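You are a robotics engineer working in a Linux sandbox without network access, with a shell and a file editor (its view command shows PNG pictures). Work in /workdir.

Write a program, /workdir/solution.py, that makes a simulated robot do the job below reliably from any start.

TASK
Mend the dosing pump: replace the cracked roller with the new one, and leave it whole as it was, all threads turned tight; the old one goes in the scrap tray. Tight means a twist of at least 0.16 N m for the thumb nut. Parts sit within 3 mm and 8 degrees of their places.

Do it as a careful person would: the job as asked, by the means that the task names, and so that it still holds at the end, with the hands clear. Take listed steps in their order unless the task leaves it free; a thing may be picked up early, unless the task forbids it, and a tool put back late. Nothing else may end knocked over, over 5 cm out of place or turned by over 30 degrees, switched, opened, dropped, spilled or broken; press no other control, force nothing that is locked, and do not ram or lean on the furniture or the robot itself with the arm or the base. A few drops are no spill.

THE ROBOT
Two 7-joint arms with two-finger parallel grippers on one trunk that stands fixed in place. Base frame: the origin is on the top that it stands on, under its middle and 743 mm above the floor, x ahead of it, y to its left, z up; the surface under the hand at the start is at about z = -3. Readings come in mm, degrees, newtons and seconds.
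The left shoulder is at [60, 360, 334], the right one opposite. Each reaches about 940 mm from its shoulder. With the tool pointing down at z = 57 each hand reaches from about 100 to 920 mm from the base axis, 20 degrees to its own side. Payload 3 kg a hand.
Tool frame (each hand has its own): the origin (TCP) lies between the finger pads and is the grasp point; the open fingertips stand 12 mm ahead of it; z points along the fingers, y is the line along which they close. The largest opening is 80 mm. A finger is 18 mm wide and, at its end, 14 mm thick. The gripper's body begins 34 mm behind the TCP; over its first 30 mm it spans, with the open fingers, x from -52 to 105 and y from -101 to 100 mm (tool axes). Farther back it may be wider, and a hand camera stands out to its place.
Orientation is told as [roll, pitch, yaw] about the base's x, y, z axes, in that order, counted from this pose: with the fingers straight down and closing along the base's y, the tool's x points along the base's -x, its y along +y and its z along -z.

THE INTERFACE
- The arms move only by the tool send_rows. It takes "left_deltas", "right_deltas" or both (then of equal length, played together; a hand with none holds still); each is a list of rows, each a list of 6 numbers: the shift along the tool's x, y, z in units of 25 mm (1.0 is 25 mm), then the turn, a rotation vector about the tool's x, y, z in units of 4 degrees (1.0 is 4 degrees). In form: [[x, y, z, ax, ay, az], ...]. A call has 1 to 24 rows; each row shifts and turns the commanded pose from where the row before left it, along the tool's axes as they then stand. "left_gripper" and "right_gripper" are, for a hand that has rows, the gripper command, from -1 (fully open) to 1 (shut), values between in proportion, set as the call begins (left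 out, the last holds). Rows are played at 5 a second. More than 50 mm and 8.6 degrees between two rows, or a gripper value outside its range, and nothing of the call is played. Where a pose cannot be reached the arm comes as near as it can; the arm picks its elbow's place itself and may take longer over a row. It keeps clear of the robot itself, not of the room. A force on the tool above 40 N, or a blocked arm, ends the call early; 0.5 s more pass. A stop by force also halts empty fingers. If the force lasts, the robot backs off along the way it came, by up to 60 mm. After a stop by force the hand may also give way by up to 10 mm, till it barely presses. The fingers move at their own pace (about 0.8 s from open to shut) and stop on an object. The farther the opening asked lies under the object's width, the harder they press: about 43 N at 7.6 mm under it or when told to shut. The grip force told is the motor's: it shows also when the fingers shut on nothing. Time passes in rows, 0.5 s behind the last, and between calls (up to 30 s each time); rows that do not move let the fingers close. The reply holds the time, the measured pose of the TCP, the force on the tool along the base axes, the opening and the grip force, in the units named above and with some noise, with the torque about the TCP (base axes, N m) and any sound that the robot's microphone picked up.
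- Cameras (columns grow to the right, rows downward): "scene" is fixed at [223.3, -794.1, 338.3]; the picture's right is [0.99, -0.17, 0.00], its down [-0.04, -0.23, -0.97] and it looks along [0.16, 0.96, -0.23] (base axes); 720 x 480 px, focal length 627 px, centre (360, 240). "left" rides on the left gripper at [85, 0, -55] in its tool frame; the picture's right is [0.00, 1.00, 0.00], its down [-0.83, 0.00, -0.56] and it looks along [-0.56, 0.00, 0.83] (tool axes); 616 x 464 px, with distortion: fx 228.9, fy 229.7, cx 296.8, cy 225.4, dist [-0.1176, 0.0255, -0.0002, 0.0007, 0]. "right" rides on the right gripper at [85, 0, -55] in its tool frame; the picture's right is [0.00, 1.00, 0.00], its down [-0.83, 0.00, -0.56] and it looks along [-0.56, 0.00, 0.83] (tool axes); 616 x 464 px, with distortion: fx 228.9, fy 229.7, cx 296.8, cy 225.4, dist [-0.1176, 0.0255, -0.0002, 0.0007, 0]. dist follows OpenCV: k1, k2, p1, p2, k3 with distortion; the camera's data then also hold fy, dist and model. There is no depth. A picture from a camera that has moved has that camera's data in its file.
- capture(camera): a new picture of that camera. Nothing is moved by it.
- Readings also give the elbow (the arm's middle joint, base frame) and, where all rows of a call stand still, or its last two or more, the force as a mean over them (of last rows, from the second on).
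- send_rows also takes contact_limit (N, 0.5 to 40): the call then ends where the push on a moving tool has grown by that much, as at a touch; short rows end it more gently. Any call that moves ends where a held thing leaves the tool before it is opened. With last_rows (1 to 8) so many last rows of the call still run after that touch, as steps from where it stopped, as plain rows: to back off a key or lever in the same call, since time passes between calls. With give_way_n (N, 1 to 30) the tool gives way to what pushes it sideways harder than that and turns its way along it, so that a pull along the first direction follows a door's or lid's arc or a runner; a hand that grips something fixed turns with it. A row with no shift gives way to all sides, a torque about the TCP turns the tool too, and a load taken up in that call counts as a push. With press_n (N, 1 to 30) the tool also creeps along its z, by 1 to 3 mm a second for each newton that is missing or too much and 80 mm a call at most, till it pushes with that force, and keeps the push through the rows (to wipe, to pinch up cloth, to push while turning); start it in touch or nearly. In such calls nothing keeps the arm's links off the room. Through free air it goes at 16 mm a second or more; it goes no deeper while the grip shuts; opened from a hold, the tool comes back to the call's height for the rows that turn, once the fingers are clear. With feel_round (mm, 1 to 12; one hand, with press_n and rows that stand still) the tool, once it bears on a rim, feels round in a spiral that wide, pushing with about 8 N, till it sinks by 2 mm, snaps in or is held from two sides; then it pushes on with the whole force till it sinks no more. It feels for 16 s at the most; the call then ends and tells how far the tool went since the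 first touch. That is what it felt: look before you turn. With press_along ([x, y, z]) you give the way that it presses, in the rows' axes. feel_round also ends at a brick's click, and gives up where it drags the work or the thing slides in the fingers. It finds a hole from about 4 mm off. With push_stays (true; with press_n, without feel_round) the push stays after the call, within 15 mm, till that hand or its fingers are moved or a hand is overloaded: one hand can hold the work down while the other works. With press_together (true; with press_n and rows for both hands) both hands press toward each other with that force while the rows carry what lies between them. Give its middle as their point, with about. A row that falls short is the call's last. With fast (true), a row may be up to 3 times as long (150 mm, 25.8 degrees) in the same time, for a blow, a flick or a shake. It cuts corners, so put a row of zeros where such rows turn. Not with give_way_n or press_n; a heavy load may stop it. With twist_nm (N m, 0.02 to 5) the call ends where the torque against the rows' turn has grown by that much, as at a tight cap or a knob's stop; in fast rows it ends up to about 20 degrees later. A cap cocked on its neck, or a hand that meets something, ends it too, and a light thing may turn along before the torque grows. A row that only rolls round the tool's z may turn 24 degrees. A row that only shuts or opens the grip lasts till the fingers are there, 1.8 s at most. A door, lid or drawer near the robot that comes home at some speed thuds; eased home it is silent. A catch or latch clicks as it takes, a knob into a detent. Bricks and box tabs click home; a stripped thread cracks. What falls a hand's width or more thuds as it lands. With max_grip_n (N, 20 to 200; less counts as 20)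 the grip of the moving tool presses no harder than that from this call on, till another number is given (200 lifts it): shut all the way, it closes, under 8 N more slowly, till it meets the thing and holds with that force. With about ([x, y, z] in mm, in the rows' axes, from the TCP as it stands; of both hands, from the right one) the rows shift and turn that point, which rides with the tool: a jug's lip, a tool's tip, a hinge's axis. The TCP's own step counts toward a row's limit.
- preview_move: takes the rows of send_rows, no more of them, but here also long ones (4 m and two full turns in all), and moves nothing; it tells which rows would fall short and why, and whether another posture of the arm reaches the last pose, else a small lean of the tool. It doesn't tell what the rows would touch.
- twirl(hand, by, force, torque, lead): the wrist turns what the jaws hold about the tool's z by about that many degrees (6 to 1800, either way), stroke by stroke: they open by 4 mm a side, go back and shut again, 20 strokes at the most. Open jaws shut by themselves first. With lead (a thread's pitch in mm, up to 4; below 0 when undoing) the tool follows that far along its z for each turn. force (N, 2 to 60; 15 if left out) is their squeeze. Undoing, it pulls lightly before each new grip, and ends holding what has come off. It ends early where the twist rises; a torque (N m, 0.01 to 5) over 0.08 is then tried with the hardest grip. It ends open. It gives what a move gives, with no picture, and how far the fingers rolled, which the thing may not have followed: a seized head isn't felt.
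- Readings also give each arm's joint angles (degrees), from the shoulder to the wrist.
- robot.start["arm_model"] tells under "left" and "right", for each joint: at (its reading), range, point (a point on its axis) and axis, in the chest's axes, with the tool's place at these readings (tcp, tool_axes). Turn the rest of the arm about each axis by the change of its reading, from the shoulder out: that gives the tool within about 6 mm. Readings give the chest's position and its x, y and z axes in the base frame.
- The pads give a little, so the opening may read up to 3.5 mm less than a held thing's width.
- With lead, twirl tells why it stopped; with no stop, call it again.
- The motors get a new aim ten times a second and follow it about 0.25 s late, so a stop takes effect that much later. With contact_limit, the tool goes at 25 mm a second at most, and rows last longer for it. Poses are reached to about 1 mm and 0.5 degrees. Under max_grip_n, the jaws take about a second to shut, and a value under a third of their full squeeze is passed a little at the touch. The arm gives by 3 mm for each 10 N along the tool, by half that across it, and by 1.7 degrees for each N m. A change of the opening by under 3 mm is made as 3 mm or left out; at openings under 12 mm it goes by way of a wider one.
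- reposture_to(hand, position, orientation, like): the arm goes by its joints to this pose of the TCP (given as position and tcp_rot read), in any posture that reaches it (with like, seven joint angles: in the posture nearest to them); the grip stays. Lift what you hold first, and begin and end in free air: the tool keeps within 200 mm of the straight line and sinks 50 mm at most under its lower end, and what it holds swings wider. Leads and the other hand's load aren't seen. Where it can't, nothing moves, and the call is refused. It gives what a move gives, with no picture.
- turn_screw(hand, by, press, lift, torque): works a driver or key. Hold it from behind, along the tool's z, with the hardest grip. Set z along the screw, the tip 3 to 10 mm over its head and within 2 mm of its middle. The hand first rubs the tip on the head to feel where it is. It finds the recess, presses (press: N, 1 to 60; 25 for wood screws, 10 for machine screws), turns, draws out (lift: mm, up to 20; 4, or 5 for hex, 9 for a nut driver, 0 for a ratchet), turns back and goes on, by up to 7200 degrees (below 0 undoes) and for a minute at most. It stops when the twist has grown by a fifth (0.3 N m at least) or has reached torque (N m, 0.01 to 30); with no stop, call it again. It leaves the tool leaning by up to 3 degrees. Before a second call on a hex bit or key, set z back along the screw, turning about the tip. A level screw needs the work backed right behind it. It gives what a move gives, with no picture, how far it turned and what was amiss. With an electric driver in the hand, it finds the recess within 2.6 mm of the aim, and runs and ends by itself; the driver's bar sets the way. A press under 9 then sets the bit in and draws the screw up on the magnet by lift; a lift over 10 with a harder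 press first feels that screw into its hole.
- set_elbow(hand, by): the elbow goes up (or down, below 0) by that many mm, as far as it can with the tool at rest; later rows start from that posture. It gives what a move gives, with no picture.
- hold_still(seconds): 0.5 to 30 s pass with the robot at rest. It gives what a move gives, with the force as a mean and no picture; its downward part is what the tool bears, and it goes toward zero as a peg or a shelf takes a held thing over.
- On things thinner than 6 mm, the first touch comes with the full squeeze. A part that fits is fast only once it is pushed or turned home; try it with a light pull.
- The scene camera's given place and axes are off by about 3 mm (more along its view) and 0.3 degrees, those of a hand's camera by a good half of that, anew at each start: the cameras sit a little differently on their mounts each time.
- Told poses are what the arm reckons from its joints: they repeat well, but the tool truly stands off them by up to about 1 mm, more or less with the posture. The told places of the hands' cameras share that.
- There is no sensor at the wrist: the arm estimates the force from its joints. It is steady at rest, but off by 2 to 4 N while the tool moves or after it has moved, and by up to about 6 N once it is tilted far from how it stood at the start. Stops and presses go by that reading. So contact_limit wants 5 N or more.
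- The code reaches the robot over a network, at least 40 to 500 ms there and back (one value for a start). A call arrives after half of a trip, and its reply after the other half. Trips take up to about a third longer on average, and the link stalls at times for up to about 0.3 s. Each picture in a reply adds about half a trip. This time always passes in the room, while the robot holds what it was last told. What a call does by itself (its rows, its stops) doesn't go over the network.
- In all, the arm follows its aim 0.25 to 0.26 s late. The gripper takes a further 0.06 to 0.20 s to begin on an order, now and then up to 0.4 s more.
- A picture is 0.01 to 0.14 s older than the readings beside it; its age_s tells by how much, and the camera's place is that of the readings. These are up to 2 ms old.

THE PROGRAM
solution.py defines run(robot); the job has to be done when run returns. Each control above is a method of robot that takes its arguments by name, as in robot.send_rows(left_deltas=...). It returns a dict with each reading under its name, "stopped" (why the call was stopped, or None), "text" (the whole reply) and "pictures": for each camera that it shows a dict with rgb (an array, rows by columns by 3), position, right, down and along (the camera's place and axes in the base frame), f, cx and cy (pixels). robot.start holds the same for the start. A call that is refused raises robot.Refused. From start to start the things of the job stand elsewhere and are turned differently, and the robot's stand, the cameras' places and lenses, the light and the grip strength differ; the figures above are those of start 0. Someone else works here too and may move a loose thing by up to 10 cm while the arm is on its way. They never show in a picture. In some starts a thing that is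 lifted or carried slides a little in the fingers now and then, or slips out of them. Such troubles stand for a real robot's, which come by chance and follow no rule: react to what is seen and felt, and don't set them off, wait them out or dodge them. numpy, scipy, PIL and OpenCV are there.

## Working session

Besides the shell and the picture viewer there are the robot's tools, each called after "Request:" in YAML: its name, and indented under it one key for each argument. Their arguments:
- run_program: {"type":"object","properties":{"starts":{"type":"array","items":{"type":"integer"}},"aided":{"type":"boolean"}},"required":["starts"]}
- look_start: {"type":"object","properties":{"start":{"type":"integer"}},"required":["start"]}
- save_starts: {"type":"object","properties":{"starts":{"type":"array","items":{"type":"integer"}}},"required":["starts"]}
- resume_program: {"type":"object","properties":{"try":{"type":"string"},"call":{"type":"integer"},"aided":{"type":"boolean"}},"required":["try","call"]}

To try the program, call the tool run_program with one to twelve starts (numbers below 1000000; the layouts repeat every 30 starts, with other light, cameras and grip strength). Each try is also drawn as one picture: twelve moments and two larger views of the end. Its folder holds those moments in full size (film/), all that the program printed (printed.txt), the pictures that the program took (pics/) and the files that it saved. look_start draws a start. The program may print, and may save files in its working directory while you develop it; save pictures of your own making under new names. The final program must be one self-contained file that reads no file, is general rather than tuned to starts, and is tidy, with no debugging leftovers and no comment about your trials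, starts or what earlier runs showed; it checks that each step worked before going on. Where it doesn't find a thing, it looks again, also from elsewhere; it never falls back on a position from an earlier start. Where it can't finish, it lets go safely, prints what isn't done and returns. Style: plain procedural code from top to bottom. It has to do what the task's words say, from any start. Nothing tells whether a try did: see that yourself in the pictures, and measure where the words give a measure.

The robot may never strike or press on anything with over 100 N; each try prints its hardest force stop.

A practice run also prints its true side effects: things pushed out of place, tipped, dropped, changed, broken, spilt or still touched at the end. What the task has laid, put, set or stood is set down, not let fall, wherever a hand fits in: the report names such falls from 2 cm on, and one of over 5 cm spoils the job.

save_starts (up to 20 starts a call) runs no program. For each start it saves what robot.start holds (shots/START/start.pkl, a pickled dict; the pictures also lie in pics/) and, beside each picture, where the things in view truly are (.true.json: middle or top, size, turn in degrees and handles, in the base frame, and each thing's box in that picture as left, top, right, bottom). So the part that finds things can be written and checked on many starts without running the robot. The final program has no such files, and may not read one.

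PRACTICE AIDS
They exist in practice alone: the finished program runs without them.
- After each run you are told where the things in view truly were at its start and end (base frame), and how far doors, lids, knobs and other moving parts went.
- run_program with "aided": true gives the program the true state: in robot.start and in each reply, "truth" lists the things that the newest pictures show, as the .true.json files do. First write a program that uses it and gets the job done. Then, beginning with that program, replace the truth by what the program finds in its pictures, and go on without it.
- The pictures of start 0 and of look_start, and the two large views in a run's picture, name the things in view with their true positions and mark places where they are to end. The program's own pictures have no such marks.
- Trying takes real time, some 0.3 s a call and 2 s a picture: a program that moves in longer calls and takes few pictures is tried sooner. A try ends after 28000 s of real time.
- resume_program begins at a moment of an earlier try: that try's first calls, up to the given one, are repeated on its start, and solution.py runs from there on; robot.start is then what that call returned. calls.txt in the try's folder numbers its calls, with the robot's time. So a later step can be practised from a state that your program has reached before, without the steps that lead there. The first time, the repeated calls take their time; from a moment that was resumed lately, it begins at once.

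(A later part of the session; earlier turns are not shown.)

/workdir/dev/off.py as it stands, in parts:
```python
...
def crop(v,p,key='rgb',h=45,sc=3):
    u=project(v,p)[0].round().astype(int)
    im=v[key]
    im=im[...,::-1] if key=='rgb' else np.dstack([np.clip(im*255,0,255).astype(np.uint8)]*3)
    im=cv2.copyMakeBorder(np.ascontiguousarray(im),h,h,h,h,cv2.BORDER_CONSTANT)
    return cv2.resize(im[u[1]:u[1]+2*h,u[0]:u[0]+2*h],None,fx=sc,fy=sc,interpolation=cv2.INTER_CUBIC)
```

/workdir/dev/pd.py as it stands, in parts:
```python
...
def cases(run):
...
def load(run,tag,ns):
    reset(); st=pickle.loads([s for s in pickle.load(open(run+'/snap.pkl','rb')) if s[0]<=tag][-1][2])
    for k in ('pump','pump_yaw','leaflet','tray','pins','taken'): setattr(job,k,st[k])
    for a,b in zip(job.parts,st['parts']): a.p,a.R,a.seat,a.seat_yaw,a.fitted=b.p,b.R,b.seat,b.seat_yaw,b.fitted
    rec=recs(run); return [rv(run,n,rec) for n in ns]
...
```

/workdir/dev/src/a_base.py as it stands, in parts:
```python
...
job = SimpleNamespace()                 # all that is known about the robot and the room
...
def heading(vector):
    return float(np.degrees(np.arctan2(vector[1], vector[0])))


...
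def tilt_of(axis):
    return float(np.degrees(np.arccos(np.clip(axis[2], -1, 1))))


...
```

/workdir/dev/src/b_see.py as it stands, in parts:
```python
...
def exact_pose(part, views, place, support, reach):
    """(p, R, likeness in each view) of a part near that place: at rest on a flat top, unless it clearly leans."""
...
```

View /workdir/runs/040_start101/film.png

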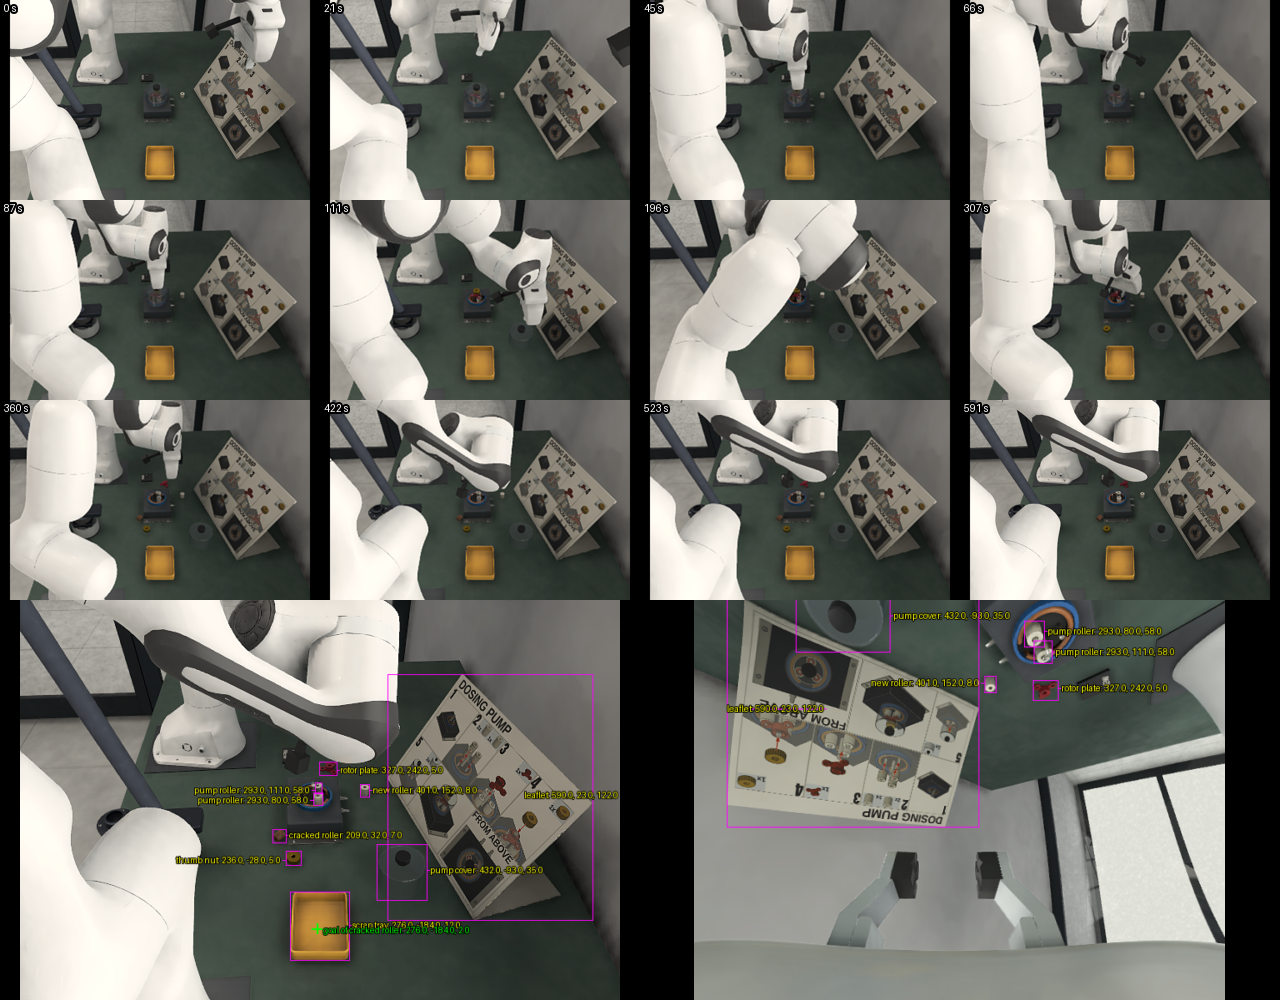

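```bash
cd /workdir/dev && grep -n "DROP\|\. pic\|exact_pose\|sightings" runs/040_start106/log.txt | sed -n '/DROP cracked/,$p' | head -14 | cut -c1-200; cat > /tmp/t6.py <<'EOF'
exec(open('/workdir/dev/pd.py').read().split("if __name__")[0])
c=[c for c in cases('/workdir/runs/040_start106') if 'cracked' in c[1]][0]
vs=load(c[0],c[5],c[4]); p=np.array([294,-31,66.])
print(vs[-1]['truth']['cracked roller'])
ims=[np.hstack([crop(v,p,k,h=70,sc=3) for v in vs]) for k in ('rgb','brown')]
cv2.imwrite('/tmp/m.png',np.vstack(ims))
r=exact_pose(job.old,vs,p,55,14); print(r[0],tilt_of(r[1][:,2]),heading(r[1][:,2]),r[2])
EOF
python /tmp/t6.py
```

```text
289:    ## DROP cracked roller [281.9, -41.6, 131.3]
303:      . pic 31 call 172
305:      . pic 32 call 174
307:      . pic 33 call 176
308:      > exact_pose cracked roller [view,view,view] [281.9, -41.6, 60.0] 49.02 14 
325:      < exact_pose [[294.0, -38.9, 59.0],R(t90.0 y157.7),[0.31,0.22,0.19]] 
329:    . pic 34 call 179
331:    . pic 35 call 181
333:    . pic 36 call 183
334:    > sightings cracked roller [view,view,view] 
335:    < sightings [] 
338:    . pic 37 call 186
340:    . pic 38 call 188
342:    . pic 39 call 190
{'name': 'cracked roller', 'centre': [294.0, -31.0, 66.0], 'size': [20.0, 20.0, 22.0], 'yaw': -119.0, 'tilt': 26, 'foot_top_z': [52.0, 81.0]}
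[295.15535529 -30.9875901   65.60363892] 90.0 -113.34274658525646 [0.4814227521419525, 0.22485662996768951, 0.14940598607063293]
```

View /tmp/m.png

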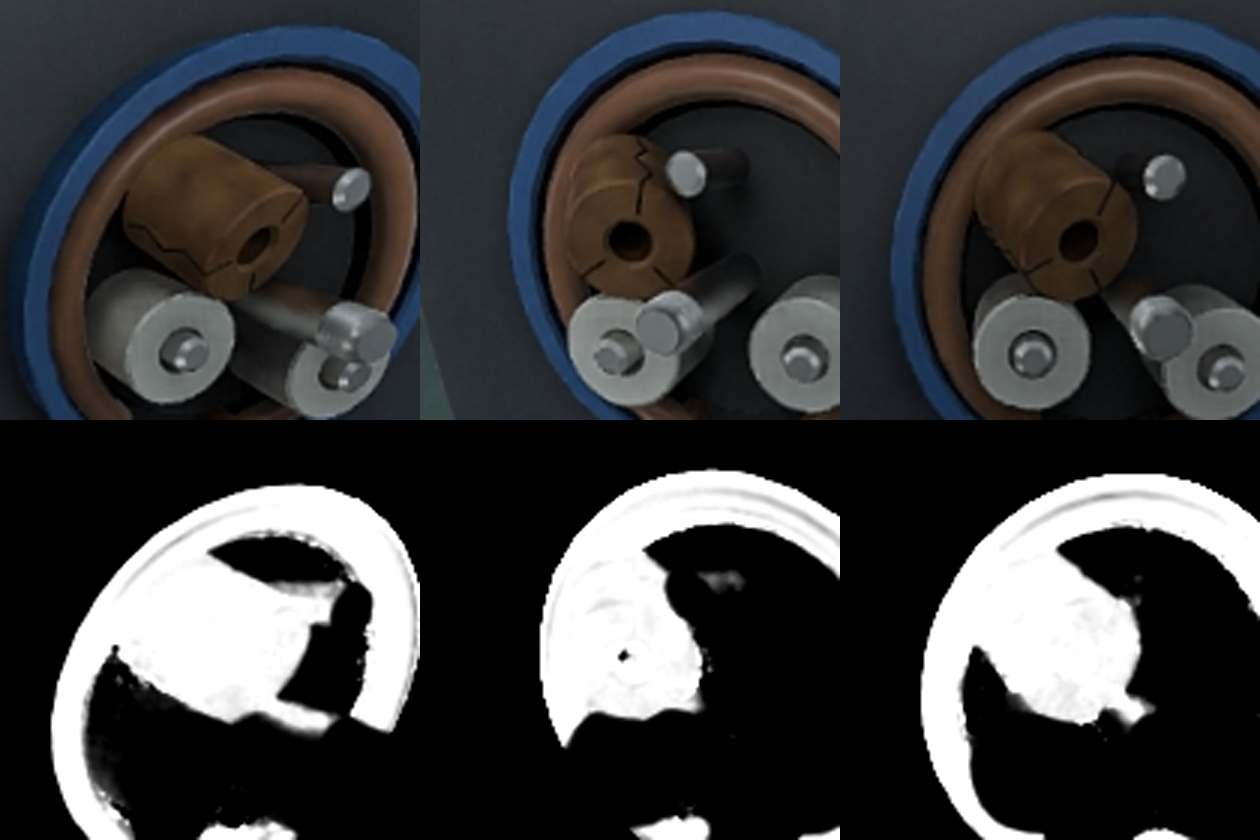

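```bash
cd /workdir/dev && wc -l src/*.py && cat src/a_base.py && cat build.py && cat ed.py
```

```text
  264 src/a_base.py
  350 src/b_see.py
  325 src/c_move.py
  319 src/d_hand.py
  404 src/e_job.py
   89 src/z_harness.py
 1751 total
"""Replace the cracked roller of the dosing pump.

The arm that has more room at the pump does the job, guided by its hand camera. The other
one is parked, and only fetches loose parts that the first can't get at.
Cover, thumb nut and rotor plate come off and are laid on the table, the cracked roller
goes into the scrap tray, the new one onto its pin, and the pump is put together again.

Lengths are in mm, angles in degrees. The sizes given here are nominal: they are
multiplied by a scale that is measured by touch, from the table to the top of the cover.
"""
import contextlib
import functools
import itertools
import re
from types import SimpleNamespace

import cv2
import numpy as np
from scipy.ndimage import binary_fill_holes
from scipy.optimize import minimize
from scipy.spatial.transform import Rotation

AXES = np.eye(3)
UP = AXES[2]
TOOL_DOWN = np.diag([-1.0, 1.0, -1.0])
STILL = [0.0] * 6

SHOULDER = (60.0, 360.0, 0.0)           # of the left arm; the right arm is its mirror image
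HOME = (330.0, 30.0, 350.0)             # where the hand has room on all sides
PARK = (500.0, 450.0, 560.0)            # where it is out of the other arm's way
CAMERA = np.array([85.0, 0.0, -55.0])   # in the tool's axes
FINGERTIP = 12.0                        # ahead of the TCP
WRIST = 207.0                           # behind the TCP
WRIST_NEAR, WRIST_FAR = 308.0, 750.0    # from the shoulder: the arm is cramped nearer, and stretched farther
WRIST_X = 140.0                         # behind this, the trunk is in the way
SHOULDER_ROOM = 200.0                   # how far the wrist keeps from the other arm's shoulder
YAW_RANGE = (-200.0, 40.0)              # what the left wrist allows
PITCH_RANGE = (-30.0, 45.0)             # what the hand's body allows close to the table
SPARE = 14.0                            # how much wider than a part the jaws are opened
BODY_ROW = 380                          # below this row a picture shows the gripper's body

BOX_TOP, RING_TOP, PIN_TOP, STUD_TOP, COVER_TOP = 49.5, 60.0, 81.0, 97.0, 110.0
PIN_CIRCLE = 18.5
OVER_TWO_EYES = 45.5                    # the width of the rotor plate
NUT_RIM = 2.6                           # the middle of the knurled rim, over the middle of the nut
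THREAD_PITCH = 1.25
NUT_TORQUE = 0.25                       # N m; tight is 0.16
LEAFLET_LEAN = 61.0
TRAY_HEIGHT = 27.0

SURE = dict(dark=0.4, yellow=0.52, red=0.5, brown=0.4, pale=0.6)   # the likeness from which a part counts as seen

CELL = 3.0                              # of the map of the table
MAP_X, MAP_Y = np.meshgrid(np.arange(90, 700, CELL), np.arange(-520, 580, CELL), indexing="ij")

job = SimpleNamespace()                 # all that is known about the robot and the room


class Trouble(Exception):
    """A step didn't work out."""


class OutOfReach(Trouble):
    """The arm has fallen short of a pose."""


# ---------------------------------------------------------------- geometry

def norm(vector):
    return float(np.linalg.norm(vector))


def wrap(angle, about=0.0, period=360.0):
    return (angle - about + period / 2) % period - period / 2 + about


def heading(vector):
    return float(np.degrees(np.arctan2(vector[1], vector[0])))


def toward(angle):
    return np.array([np.cos(np.radians(angle)), np.sin(np.radians(angle)), 0.0])


def tilt_of(axis):
    return float(np.degrees(np.arccos(np.clip(axis[2], -1, 1))))


def turned(yaw, pitch=0.0):
    return Rotation.from_euler("ZY", [yaw, pitch], degrees=True).as_matrix()


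def tool_axes(yaw, pitch):
    """A positive pitch raises the camera's side of the hand."""
    return turned(yaw, pitch) @ TOOL_DOWN


def at_height(point, z):
    return np.array([point[0], point[1], z], float)


def ramp(values, zero, one):
    return np.clip((values - zero) / (one - zero), 0, 1)


def blur(image, sigma):
    return cv2.GaussianBlur(image, (0, 0), sigma)


# ---------------------------------------------------------------- the parts

def disc(radius, low, high, shade=1.0, end_shade=None, at=(0, 0)):
    """A round piece of a part, with the shades that it has in the part's colour map."""
    angles = np.linspace(0, 2 * np.pi, 36, endpoint=False)
    return prism(radius * np.c_[np.cos(angles), np.sin(angles)] + at, low, high, shade, end_shade)


def prism(outline, low, high, shade=1.0, end_shade=None):
    corners = np.c_[np.tile(outline, (2, 1)), np.repeat([low, high], len(outline))]
    return corners, shade, shade if end_shade is None else end_shade


def make_part(name, colour, pieces, body, rests, width, tip, seat_height):
    """The origin of a part is the middle of the cylinder that it is gripped by.

    pieces: how it looks, from the bottom up. body: the cylinders (radius, low, high, x, y) that it fills.
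    rests: the tilts at which it comes to rest on a flat top. width: the opening that the jaws read on it.
    tip: where the fingertips stand along its axis. seat_height: of its origin over the table when it is fitted.
    """
    rims = np.vstack([disc(radius, low, high, at=at)[0] for radius, low, high, *at in body])
    return SimpleNamespace(name=name, colour=colour, pieces=pieces, body=body, rests=rests, width=width, tip=tip,
                           seat_height=seat_height, rims=rims, foot=-rims[:, 2].min(), radius=rims[:, 0].max(),
                           p=None, R=AXES, grip_yaw=0.0, beyond=None, crowded_by=None,
                           fitted=False, seat=None, seat_yaw=0.0, seat_grip_yaw=0.0)


def make_roller(name, colour, pieces):
    return make_part(name, colour, pieces, [(10, -11, 11, 0, 0)], (0, 90), 18.4, 0.0, 64.0)


def make_parts():
    arms, eyes = [], []
    for angle in (0, 120, 240):
        along, across = PIN_CIRCLE * toward(angle)[:2], 5.3 * toward(angle + 90)[:2]
        arms += [prism([across, -across, along - across, along + across], -7.5, -3.5),
                 disc(7.3, -7.5, -3.3, at=along), disc(3.3, -3.3, -3.3, 0, at=along)]
        eyes.append((7.3, -7.5, -3.3, *along))
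    job.cover = make_part("cover", "dark", [disc(45, -13, -13, -0.3), disc(10, -12, -6), disc(14.15, -6, 6)],
                          [(45, -72.5, -12, 0, 0), (14.5, -12, 6, 0, 0)], (0, 90), 27.9, -10.5, 122.0)
    job.nut = make_part("thumb nut", "yellow", [disc(6.5, -7.5, -2.3), disc(14.3, -2.3, 7.5)],
                        [(6.5, -7.5, -2.3, 0, 0), (14.5, -2.3, 7.5, 0, 0)], (0, 90, 180), 27.9, -5.5, 95.5)
    job.plate = make_part("rotor plate", "red", arms + [disc(11, -7.5, 6.5)],
                          eyes + [(11, -7.5, 7.5, 0, 0)], (0, 117, 180), 20.5, -1.1, 82.5)
    job.old = make_roller("cracked roller", "brown", [disc(10, -11, 11)])
    job.new = make_roller("new roller", "pale",
                          [disc(3.4, -11, -11, 0), disc(10, -11, 11, 0.65, 1), disc(3.4, 11, 11, 0)])
    job.bore = SimpleNamespace(colour="hole", pieces=[disc(3.4, 11, 11)])
    job.parts = [job.cover, job.nut, job.plate, job.old, job.new]


def is_roller(part):
    return part is job.old or part is job.new


def height(nominal):
    return job.table + nominal * job.scale


def lowest(part, R):
    """How far the part reaches under its origin in the attitude R."""
    return -job.scale * (part.rims @ R[2]).min()


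# ---------------------------------------------------------------- room to move

def block(middle, R, half):
    """An obstacle: a box by its three half sizes, or a cylinder by its radius and half height."""
    return np.asarray(middle, float), R, np.asarray(half, float)


def standing(place, yaw, half, top):
    return block(at_height(place, (job.table + top) / 2), turned(yaw), [*half, (top - job.table) / 2])


def part_blocks(part):
    return [block(part.p + job.scale * part.R @ [x, y, (low + high) / 2], part.R,
                  job.scale * np.array([radius, (high - low) / 2])) for radius, low, high, x, y in part.body]


def pump_blocks():
    if job.pump is None:
        return []
    s, yaw = job.scale, job.pump_yaw
    return [standing(job.pump, yaw, [58 * s, 73 * s], height(BOX_TOP)),
            standing(job.pump, yaw, [59 * s, 88 * s], height(4)),
            standing(job.pump + 68 * s * toward(yaw), yaw, [13, 21], height(BOX_TOP)),
            standing(job.pump, yaw, [42 * s], height(RING_TOP)),
            standing(job.pump, yaw, [29 * s], height(PIN_TOP)),
            standing(job.pump, yaw, [5], height(STUD_TOP))]


def tray_blocks():
    walls = []
    for side in range(4):
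        yaw, half = job.tray.yaw + 90 * side, np.roll(job.tray.half, side)
        walls.append(standing(job.tray.p + (half[0] - 2) * toward(yaw), yaw, [5, half[1] + 3], job.table + TRAY_HEIGHT))
    return walls


def obstacles(but=None):
    blocks = pump_blocks() + job.leaflet + (tray_blocks() if job.tray else [])
    for part in job.parts:
        if part.p is not None and part is not but and part is not job.held:
            blocks += part_blocks(part)
    return blocks


def gap(points, blocks):
    """The least distance from the points to the blocks; negative inside."""
    least = np.inf
    for middle, R, half in blocks:
        local = np.abs((np.atleast_2d(points) - middle) @ R)
        if len(half) == 2:
            local = np.c_[np.hypot(local[:, 0], local[:, 1]), local[:, 2]]
        local = local - half
        least = min(least, (np.linalg.norm(np.maximum(local, 0), axis=1) + np.minimum(local.max(1), 0)).min())
    return least


def finger_boxes(opening):
    inner = opening / 2
    return [((-9, 9), (side * inner, side * (inner + thick)), span) for side in (-1, 1)
            for thick, span in ((14, (-9, FINGERTIP)), (21, (-17, -9)), (27, (-36, -17)))]


@functools.lru_cache
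def hand_points(opening):
    """Points on the skin of the hand and wrist, in the tool's axes."""
    boxes = finger_boxes(opening) + [((-23, 23), (-101, 101), (-55, -35)), ((-33, 33), (-101, 101), (-112, -55)),
                                     ((-52, -25), (-15, 15), (-85, -47)), ((33, 106), (-14, 14), (-90, -54)),
                                     ((-46, 46), (-46, 46), (-240, -112))]
    points = []
    for spans in boxes:
        step = 12 if spans[2][1] > -55 else 25
        grid = np.stack(np.meshgrid(*[np.linspace(a, b, int(abs(b - a) / step) + 2) for a, b in spans]), -1)
        skin = np.ones(grid.shape[:3], bool)
        skin[1:-1, 1:-1, 1:-1] = False
        points.append(grid[skin])
    return np.vstack(points)


def held_points():
    return job.scale * job.held.rims[::2] @ job.hold.R.T + job.hold.p


def placed(points, pose):
    p, yaw, pitch = pose
    return points @ tool_axes(yaw, pitch).T + p


def in_sight(eye, point, margin=0.0):
    return gap(np.linspace(point, eye, 60), pump_blocks() + job.leaflet) > margin


import sys,glob,re
core=''.join(open(f).read() for f in sorted(glob.glob('/workdir/dev/src/[a-y]_*.py')))
if sys.argv[1]=='debug':
    names='edge_homeward survey measure_pump sight_knob take_cover_off take_nut_off take_plate_off find_cracked_roller scrap_cracked_roller fit_new_roller refit_plate screw_nut_on refit_cover retire locate pin_down exact_pose sightings choose_grip still_there pick_up seen_in_hand has_slid twist_on_nut touch lay_aside set_down bring_over_seat feed_on push_home straighten_arm check_seated nut_rise sight_on_axis note_seat look_at_tray find_tray refine draw_back'.split()
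    extra=''.join(open(f).read() for f in sys.argv[2:])
    defs=set(re.findall(r'^def (\w+)',core,re.M))
    core+='\n_TRACED=%r\ndef _before(robot): pass\n'%[n for n in names if n in defs]+open('/workdir/dev/src/z_harness.py').read()+extra
open('/workdir/solution.py','w').write(core)
compile(core,'solution.py','exec')
def sub(f,a,b):
    s=open('/workdir/dev/src/'+f).read(); assert s.count(a)==1,(f,a,s.count(a)); open('/workdir/dev/src/'+f,'w').write(s.replace(a,b))
def setf(f,name,new):
    import re
    s=open('/workdir/dev/src/'+f).read()
    m=re.search(r'^def %s\(.*?(?=^def |^# ----|^class |\Z)'%name,s,re.M|re.S); assert m,name
    tail='\n\n\n' if m.end()<len(s) else '\n'
    open('/workdir/dev/src/'+f,'w').write(s[:m.start()]+(new.strip('\n')+tail if new.strip() else '')+s[m.end():])

A,B,C,D,J='a_base.py','b_see.py','c_move.py','d_hand.py','e_job.py'
```

```bash
cd /workdir/dev && cat src/b_see.py
```

```text
# ---------------------------------------------------------------- pictures

def channels(picture):
    return np.log(blur(picture["rgb"].astype(np.float32), 0.7) + 3)


def tints(logs):
    return np.diff(logs - job.arm.white, axis=-1)


def learn_colours(picture):
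    """Takes white from the gripper's body, and the table's tint from a picture that is mostly table."""
    logs = channels(picture)
    body = logs[410:450, 100:500].mean((0, 1))
    job.arm.white = body - body.mean()
    job.arm.table_tint = np.median(tints(logs[:200]), (0, 1))


def make_view(picture, R, opening):
    """Adds colour maps, from 0 to 1, to a picture."""
    logs = channels(picture)
    red, green, blue = (logs - job.arm.white).transpose(2, 0, 1)
    off_tint = np.linalg.norm(blur(tints(logs), 0.8) - job.arm.table_tint, axis=2)
    table = ramp(off_tint / norm(job.arm.table_tint), 0.85, 0.3)
    light = np.log(np.exp(logs).mean(2))
    light -= np.median(light[:BODY_ROW][table[:BODY_ROW] >= np.percentile(table[:BODY_ROW], 85)])
    hole = ramp(light - blur(light, 5), 0, -0.7)
    view = dict(picture, tool=R, grain=1, edges={}, table=table, light=light, hole=hole, warmth=red - green,
                yellow=ramp(green - blue, 0.3, 0.7) * ramp(red - green, 0.75, 0.55),
                red=ramp(red - green, 0.45, 0.8),
                brown=ramp(red - green, 0.05, 0.25) * ramp(red - green, 1.1, 0.75)
                * ramp(3 * (red - green) - (green - blue) - 0.6 * np.maximum(light, 0), -0.9, 0.6),
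                dark=ramp(light, 0.3, -0.9))
    view["pale"] = (0.7 * ramp(light, -0.1, 1.1) + 0.3 * (1 - table)) * (1 - view["red"]) * (1 - view["yellow"])
    view["open"] = np.ones(light.shape, np.float32)
    view["open"][BODY_ROW:] = 0
    for _, across, along in finger_boxes(opening + 1):
        face = np.array(list(itertools.product([9], across, along)))
        pixels = project(view, (face - CAMERA) @ R.T + picture["position"])
        cv2.fillConvexPoly(view["open"], cv2.convexHull(pixels.round().astype(np.int32)), 0)
    return view


def eye_of(view):
    return view["position"] + view["tool"] @ job.arm.camera_error


def project(view, points):
    rays = np.atleast_2d(points) - eye_of(view)
    depth = np.maximum(rays @ view["along"], 1.0)
    x, y = np.clip(rays @ view["right"] / depth, -3, 3), np.clip(rays @ view["down"] / depth, -3, 3)
    k1, k2, p1, p2, k3 = view["dist"]
    r2 = x * x + y * y
    radial = 1 + r2 * (k1 + r2 * (k2 + r2 * k3))
    return np.c_[view["f"] * (x * radial + 2 * p1 * x * y + p2 * (r2 + 2 * x * x)) + view["cx"],
                 view["fy"] * (y * radial + p1 * (r2 + 2 * y * y) + 2 * p2 * x * y) + view["cy"]]


def ray_through(view, pixel):
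    lens = np.array([[view["f"], 0, view["cx"]], [0, view["fy"], view["cy"]], [0, 0, 1]])
    x, y = cv2.undistortPointsIter(np.array([[pixel]], float), lens, np.array(view["dist"], float), None, None,
                                   (cv2.TERM_CRITERIA_COUNT, 30, 0))[0, 0]
    ray = x * np.array(view["right"]) + y * np.array(view["down"]) + view["along"]
    return ray / norm(ray)


def sample(view, colour, points):
    """A colour map at points in the room; zero where the hand hides them."""
    pixels = project(view, np.reshape(points, (-1, 3))).astype(np.float32).reshape(len(points), -1, 2)
    return cv2.remap(view[colour] * view["open"], pixels, None, cv2.INTER_LINEAR)


def from_above(view, colour, z):
    return sample(view, colour, np.dstack([MAP_X, MAP_Y, np.full(MAP_X.shape, z)]))


def distances_to(place):
    return np.hypot(MAP_X - place[0], MAP_Y - place[1])


def peaks(response, count, apart):
    """The places and values of the highest peaks in a map of the table."""
    response, found = response.copy(), []
    for _ in range(count):
        cell = np.unravel_index(response.argmax(), response.shape)
        found.append((np.array([MAP_X[cell], MAP_Y[cell], 0.0]), float(response[cell])))
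        response[distances_to(found[-1][0]) < apart] = -np.inf
    return found


def patch(yaw, along, across):
    """A filter for maps of the table: the mean over a turned rectangle."""
    reach = np.ceil(np.hypot(np.abs(along).max(), np.abs(across).max()) / CELL)
    x, y = CELL * np.mgrid[-reach:reach + 1, -reach:reach + 1]
    u, v, _ = np.tensordot(turned(yaw).T, [x, y, 0 * x], 1)
    inside = (u >= along[0]) & (u <= along[1]) & (v >= across[0]) & (v <= across[1])
    return (inside / inside.sum()).astype(np.float32)


def mean_over(image, yaw, along, across):
    return cv2.filter2D(image, -1, patch(yaw, along, across), borderType=cv2.BORDER_REPLICATE)


# ---------------------------------------------------------------- matching parts with pictures

def window(part, view, p, R, margin):
    """The rows and columns that the part covers, or None if it is out of the picture."""
    pixels = project(view, job.scale * np.vstack([piece[0] for piece in part.pieces]) @ R.T + p)
    size, margin = (view["open"].shape[1], BODY_ROW), margin * view["grain"]
    low, high = np.clip([pixels.min(0) - margin, pixels.max(0) + margin], 0, size).astype(int)
    middle = project(view, p)[0]
    if min(*middle, *(size - middle)) < 5 or not view["open"][int(middle[1]), int(middle[0])]:
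        return None
    return slice(low[1], high[1]), slice(low[0], high[0])


def edges(image, grain):
    return blur(image, 0.7 * grain) - blur(image, 2.5 * grain)


def coarse(view, p):
    """The view with its edges as soft as they would be from far off."""
    return dict(view, grain=np.clip(round(1.4 * view["f"] / norm(p - eye_of(view))), 1, 3))


def sketch(part, view, p, R, area):
    """The edges that the part would show in its colour map."""
    rows, columns = area
    size = (columns.stop - columns.start, rows.stop - rows.start)
    canvas = np.zeros((3 * size[1], 3 * size[0]), np.float32)
    level = (eye_of(view) - p) @ R[:, 2] / job.scale
    for corners, shade, end_shade in part.pieces[::1 if level > 0 else -1]:
        pixels = project(view, job.scale * corners @ R.T + p) - (columns.start, rows.start)
        pixels = (16 * (3 * pixels + 1)).round().astype(np.int32)
        cv2.fillConvexPoly(canvas, cv2.convexHull(pixels), shade, shift=4)
        if end_shade != shade and not corners[0, 2] < level < corners[-1, 2]:
            cv2.fillConvexPoly(canvas, np.split(pixels, 2)[int(level > 0)], end_shade, shift=4)
    return edges(cv2.resize(canvas, size, interpolation=cv2.INTER_AREA), view["grain"]) * view["open"][area]


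def edges_seen(view, colour):
    key = colour, view["grain"]
    if key not in view["edges"]:
        view["edges"][key] = edges(view[colour], view["grain"]) * view["open"]
    return view["edges"][key]


def likeness(part, view, p, R):
    """How well the picture shows the part in that pose, up to 1."""
    area = window(part, view, p, R, 8)
    if area is None:
        return 0.0
    drawn, seen = sketch(part, view, p, R, area), edges_seen(view, part.colour)[area]
    near = np.minimum(blur(np.abs(drawn), 1.5 * view["grain"]) / 0.05, 1)
    return float((drawn * seen).sum() / np.sqrt((drawn ** 2).sum() * (near * (seen ** 2 + 4e-4)).sum() + 1e-9))


def line_of_sight(part, view, p, R, reach):
    """The ray to the part's origin, searched for within reach of p."""
    area = window(part, view, p, R, 5)
    if area is None:
        return None
    pad = int(reach * view["f"] / norm(p - eye_of(view))) + 1
    seen = np.pad(edges_seen(view, part.colour), pad)
    seen = seen[area[0].start:area[0].stop + 2 * pad, area[1].start:area[1].stop + 2 * pad]
    shift = cv2.minMaxLoc(cv2.matchTemplate(seen, sketch(part, view, p, R, area), cv2.TM_CCORR))[3]
    return ray_through(view, project(view, p)[0] + shift - pad)


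def triangulate(part, views, p, R, reach):
    """Where the lines of sight meet; where they leave it open, the height of p is kept."""
    normal, target = np.diag([1e-6, 1e-6, 0.004]), np.diag([1e-6, 1e-6, 0.004]) @ p
    for view in views:
        ray = line_of_sight(part, view, p, R, reach)
        if ray is not None:
            across = AXES - np.outer(ray, ray)
            normal, target = normal + across, target + across @ eye_of(view)
    return np.linalg.solve(normal, target)


def climb(score, count):
    """The highest score near zero, for arguments that matter in steps of about one."""
    best = np.zeros(count)
    for size in (1.0, 0.4):
        simplex = best + size * np.vstack([np.zeros(count), np.eye(count)])
        best = minimize(lambda u: -score(u), best, method="Nelder-Mead",
                        options=dict(initial_simplex=simplex, xatol=0.04, fatol=1, maxfev=60 * count)).x
    return best


def refine(part, views, p, R, shifts, turns=()):
    """The best pose near (p, R) by the given shifts and turns, and its likeness in each view."""
    shifts, turns = np.reshape(shifts, (-1, 3)), np.reshape(turns, (-1, 3))

    def pose(u):
        turn = Rotation.from_rotvec(4 * u[len(shifts):] @ turns, degrees=True).as_matrix()
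        return p + u[:len(shifts)] @ shifts, turn @ R

    best = climb(lambda u: sum(likeness(part, view, *pose(u)) for view in views), len(shifts) + len(turns))
    return *pose(best), [likeness(part, view, *pose(best)) for view in views]


def attitudes(part, tilt):
    """The ways in which a loose part may be turned when it rests at that tilt."""
    yaw = heading(part.R[:, 0]) if part.R[2, 2] > 0.7 else part.seat_yaw
    turns = range(0, 360, 20) if tilt % 180 else range(-60, 60, 12) if part is job.plate else [0]
    return [turned(yaw + turn, -tilt) for turn in turns]


def rough_poses(part, views, place, support, reach):
    """The best (likeness, p, R) near that place for each tilt that the part may rest at, the best first."""
    views, best = [coarse(view, place) for view in views], []
    for tilt in part.rests:
        poses = []
        for R in attitudes(part, tilt):
            p = triangulate(part, views, at_height(place, support + lowest(part, R)), R, reach)
            poses.append((np.mean([likeness(part, view, p, R) for view in views]), p, R))
        best.append(max(poses, key=lambda pose: pose[0]))
    return sorted(best, key=lambda pose: -pose[0])


def nut_way_up(views, p, R):
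    """A flat nut has the same outline either way up, but its top is plain and its underside has a collar."""
    rim = p + NUT_RIM * job.scale * R[:, 2]
    upright = R if R[2, 2] > 0 else R @ TOOL_DOWN
    rings = job.scale * np.array([disc(radius, 5, 5)[0][:36] for radius in np.arange(6, 11, 0.5)]) @ upright.T + rim
    sectors = [sample(view, "light", rings).reshape(len(rings), 12, 3).mean(2) for view in views]
    ridge = np.median(np.abs(np.diff(sectors, 2, axis=1)).max(1))
    R = upright @ TOOL_DOWN if ridge > 0.035 else upright
    return rim - NUT_RIM * job.scale * R[:, 2], R


def exact_pose(part, views, place, support, reach):
    """(p, R, likeness in each view) of a part near that place: at rest on a flat top, unless it clearly leans."""
    soft, fits = [coarse(view, place) for view in views], []
    for _, p, R in rough_poses(part, views, place, support, reach):
        resting = [UP] if part is job.plate or abs(R[2, 2]) < 0.9 else []
        for turns, doubt in ((resting, 0.0), (R.T if part is job.plate else R.T[:2], 0.06)):
            fit = refine(part, views, *refine(part, soft, p, R, AXES, turns)[:2], AXES, turns)
            afloat = min(fit[0][2] - lowest(part, fit[1]) - support_at(fit[0]), 5)
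            fits.append((np.mean(fit[2]) - doubt - 0.02 * max(0, abs(afloat) - 3), *fit))
    _, p, R, likes = max(fits, key=lambda fit: fit[0])
    if part is job.nut and abs(R[2, 2]) > 0.7:
        p, R = nut_way_up(views, p, R)
    if is_roller(part) and R[2, 2] < 0:
        R = R @ TOOL_DOWN
    return p, R, likes


def support_at(place):
    """The height of what a part would lie on."""
    return height(BOX_TOP) if gap(at_height(place, height(25)), pump_blocks()[:1]) < 0 else job.table


def spots(plan, width):
    """The places where something of about that width stands out in a map of the table, however faintly."""
    size = width / CELL
    round_about = blur(plan, 0.8 * size)
    spread = np.sqrt(np.maximum(blur(plan ** 2, 0.8 * size) - round_about ** 2, 0) + 0.05 ** 2)
    return [place for place, value in peaks((blur(plan, 0.25 * size) - round_about) / spread, 14, 25) if value > 0.4]


def sightings(part, views):
    """The places where the pictures seem to show a loose part, the likeliest first."""
    others = [pin for pin in job.pins if part is job.new and norm(pin - part.seat) > 1]
    seeds, found = [], []
    for view, support, rise in itertools.product(views, (job.table, height(BOX_TOP)), {part.foot, part.radius}):
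        for place in spots(from_above(view, part.colour, support + rise), part.width):
            point = at_height(place, support + rise)
            if support_at(place) == support and in_sight(eye_of(view), point) and \
                    all(norm(point - seed) > 10 for seed in seeds):
                seeds.append(point)
    for seed in seeds:
        seen = [view for view in views if in_sight(eye_of(view), seed) and window(part, view, seed, AXES, 0)]
        if not seen:
            continue
        like, p, R = rough_poses(part, seen, seed, support_at(seed), 8)[0]
        resting = -12 < p[2] - lowest(part, R) - support_at(p) < (50 if norm((p - job.pump)[:2]) < 45 else 25)
        if like > 0.4 and resting and gap(p, tray_blocks()) > 0 and all(norm(p - pin) > 12 for pin in others):
            found.append((like * min(len(seen), 3) ** 0.3, p))
    places = []
    for _, p in sorted(found, key=lambda item: -item[0]):
        if all(norm(p - other) > 20 for other in places):
            places.append(p)
    return places


# ---------------------------------------------------------------- the things that stand on the table

def map_table(views):
    """Marks where the bare table is seen in any of the pictures."""
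    bare = np.max([blur(from_above(view, "table", job.table), 0.7) for view in views], 0)
    job.taken = ramp(bare, 0.95, 0.75).astype(np.float32)


def find_pump(views):
    """Looks for the pump's footprint with the cover's knob over it. Tells whether it was found."""
    yaws = np.arange(-30, 31, 3)
    fits = np.array([2.3 * mean_over(job.taken, yaw, (-58, 58), (-86, 86))
                     - 2.3 * mean_over(job.taken, yaw, (-80, 80), (-108, 108)) for yaw in yaws])
    found = []
    for place, value in peaks(fits.max(0), 8, 60):
        p = triangulate(job.cover, views, at_height(place, height(job.cover.seat_height)), AXES, 20)
        like = np.mean(sorted(likeness(job.cover, view, p, AXES) for view in views)[-3:])
        if value > 0.3 and like > 0.3 and abs(p[2] - height(job.cover.seat_height)) < 30:
            found.append((like + value, p))
    if found:
        job.cover.p = max(found, key=lambda item: item[0])[1]
        job.pump = at_height(job.cover.p, 0)
        job.pump_yaw = float(yaws[fits[:, distances_to(job.pump) < 10].max(1).argmax()])
    return bool(found)


def find_leaflet():
    """The leaflet's foot is the long straight end of the bare table behind the pump; it leans back from there."""
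    behind = MAP_X > job.pump[0] + 75
    feet = []
    for yaw in np.arange(-40, 41, 2):
        step = mean_over(job.taken, yaw, (1, 12), (-180, 180)) - mean_over(job.taken, yaw, (-12, -1), (-180, 180))
        feet.append((*peaks(step * behind, 1, 0)[0], yaw))
    place, value, yaw = max(feet, key=lambda foot: foot[1])
    job.leaflet = []
    if value > 0.5:
        along = np.arange(-330, 331, CELL)
        line = place + 8 * toward(yaw) + along[:, None] * toward(yaw + 90)
        cells = ((line[:, 1::-1] - (MAP_Y[0, 0], MAP_X[0, 0])) / CELL).astype(np.float32)[None]
        bare = along[cv2.remap(job.taken, cells, None, cv2.INTER_LINEAR)[0] < 0.5]
        right, left = max(bare[bare < -150], default=-330), min(bare[bare > 150], default=330)
        R = turned(yaw, -LEAFLET_LEAN)
        foot = at_height(place, job.table + 10) + (left + right) / 2 * toward(yaw + 90)
        job.leaflet = [block(foot + R @ [160, 0, -100], R, [175, (left - right) / 2, 100])]


def find_tray(views):
    """Looks for the rim of the yellow scrap tray, leaving out what lies beside it. Tells whether it was found."""
    rim = job.table + TRAY_HEIGHT
    seen = np.sum([from_above(view, "open", rim) for view in views], 0)
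    yellow = np.sum([from_above(view, "yellow", rim) > 0.25 for view in views], 0) > 0.5 * np.maximum(seen, 1)
    broad = cv2.morphologyEx(binary_fill_holes(yellow).astype(np.uint8), cv2.MORPH_OPEN,
                             cv2.getStructuringElement(cv2.MORPH_ELLIPSE, (17, 17)))
    outlines = cv2.findContours(broad, cv2.RETR_EXTERNAL, cv2.CHAIN_APPROX_NONE)[0]
    if not outlines:
        return False
    (column, row), size, angle = cv2.minAreaRect(max(outlines, key=cv2.contourArea))
    half = np.array(size) * CELL / 2
    if half.min() < 35 or half.max() > 75:
        return False
    job.tray = SimpleNamespace(p=np.array([MAP_X[0, 0] + row * CELL, MAP_Y[0, 0] + column * CELL, 0]),
                               yaw=90 - angle, half=half)
    return True
```

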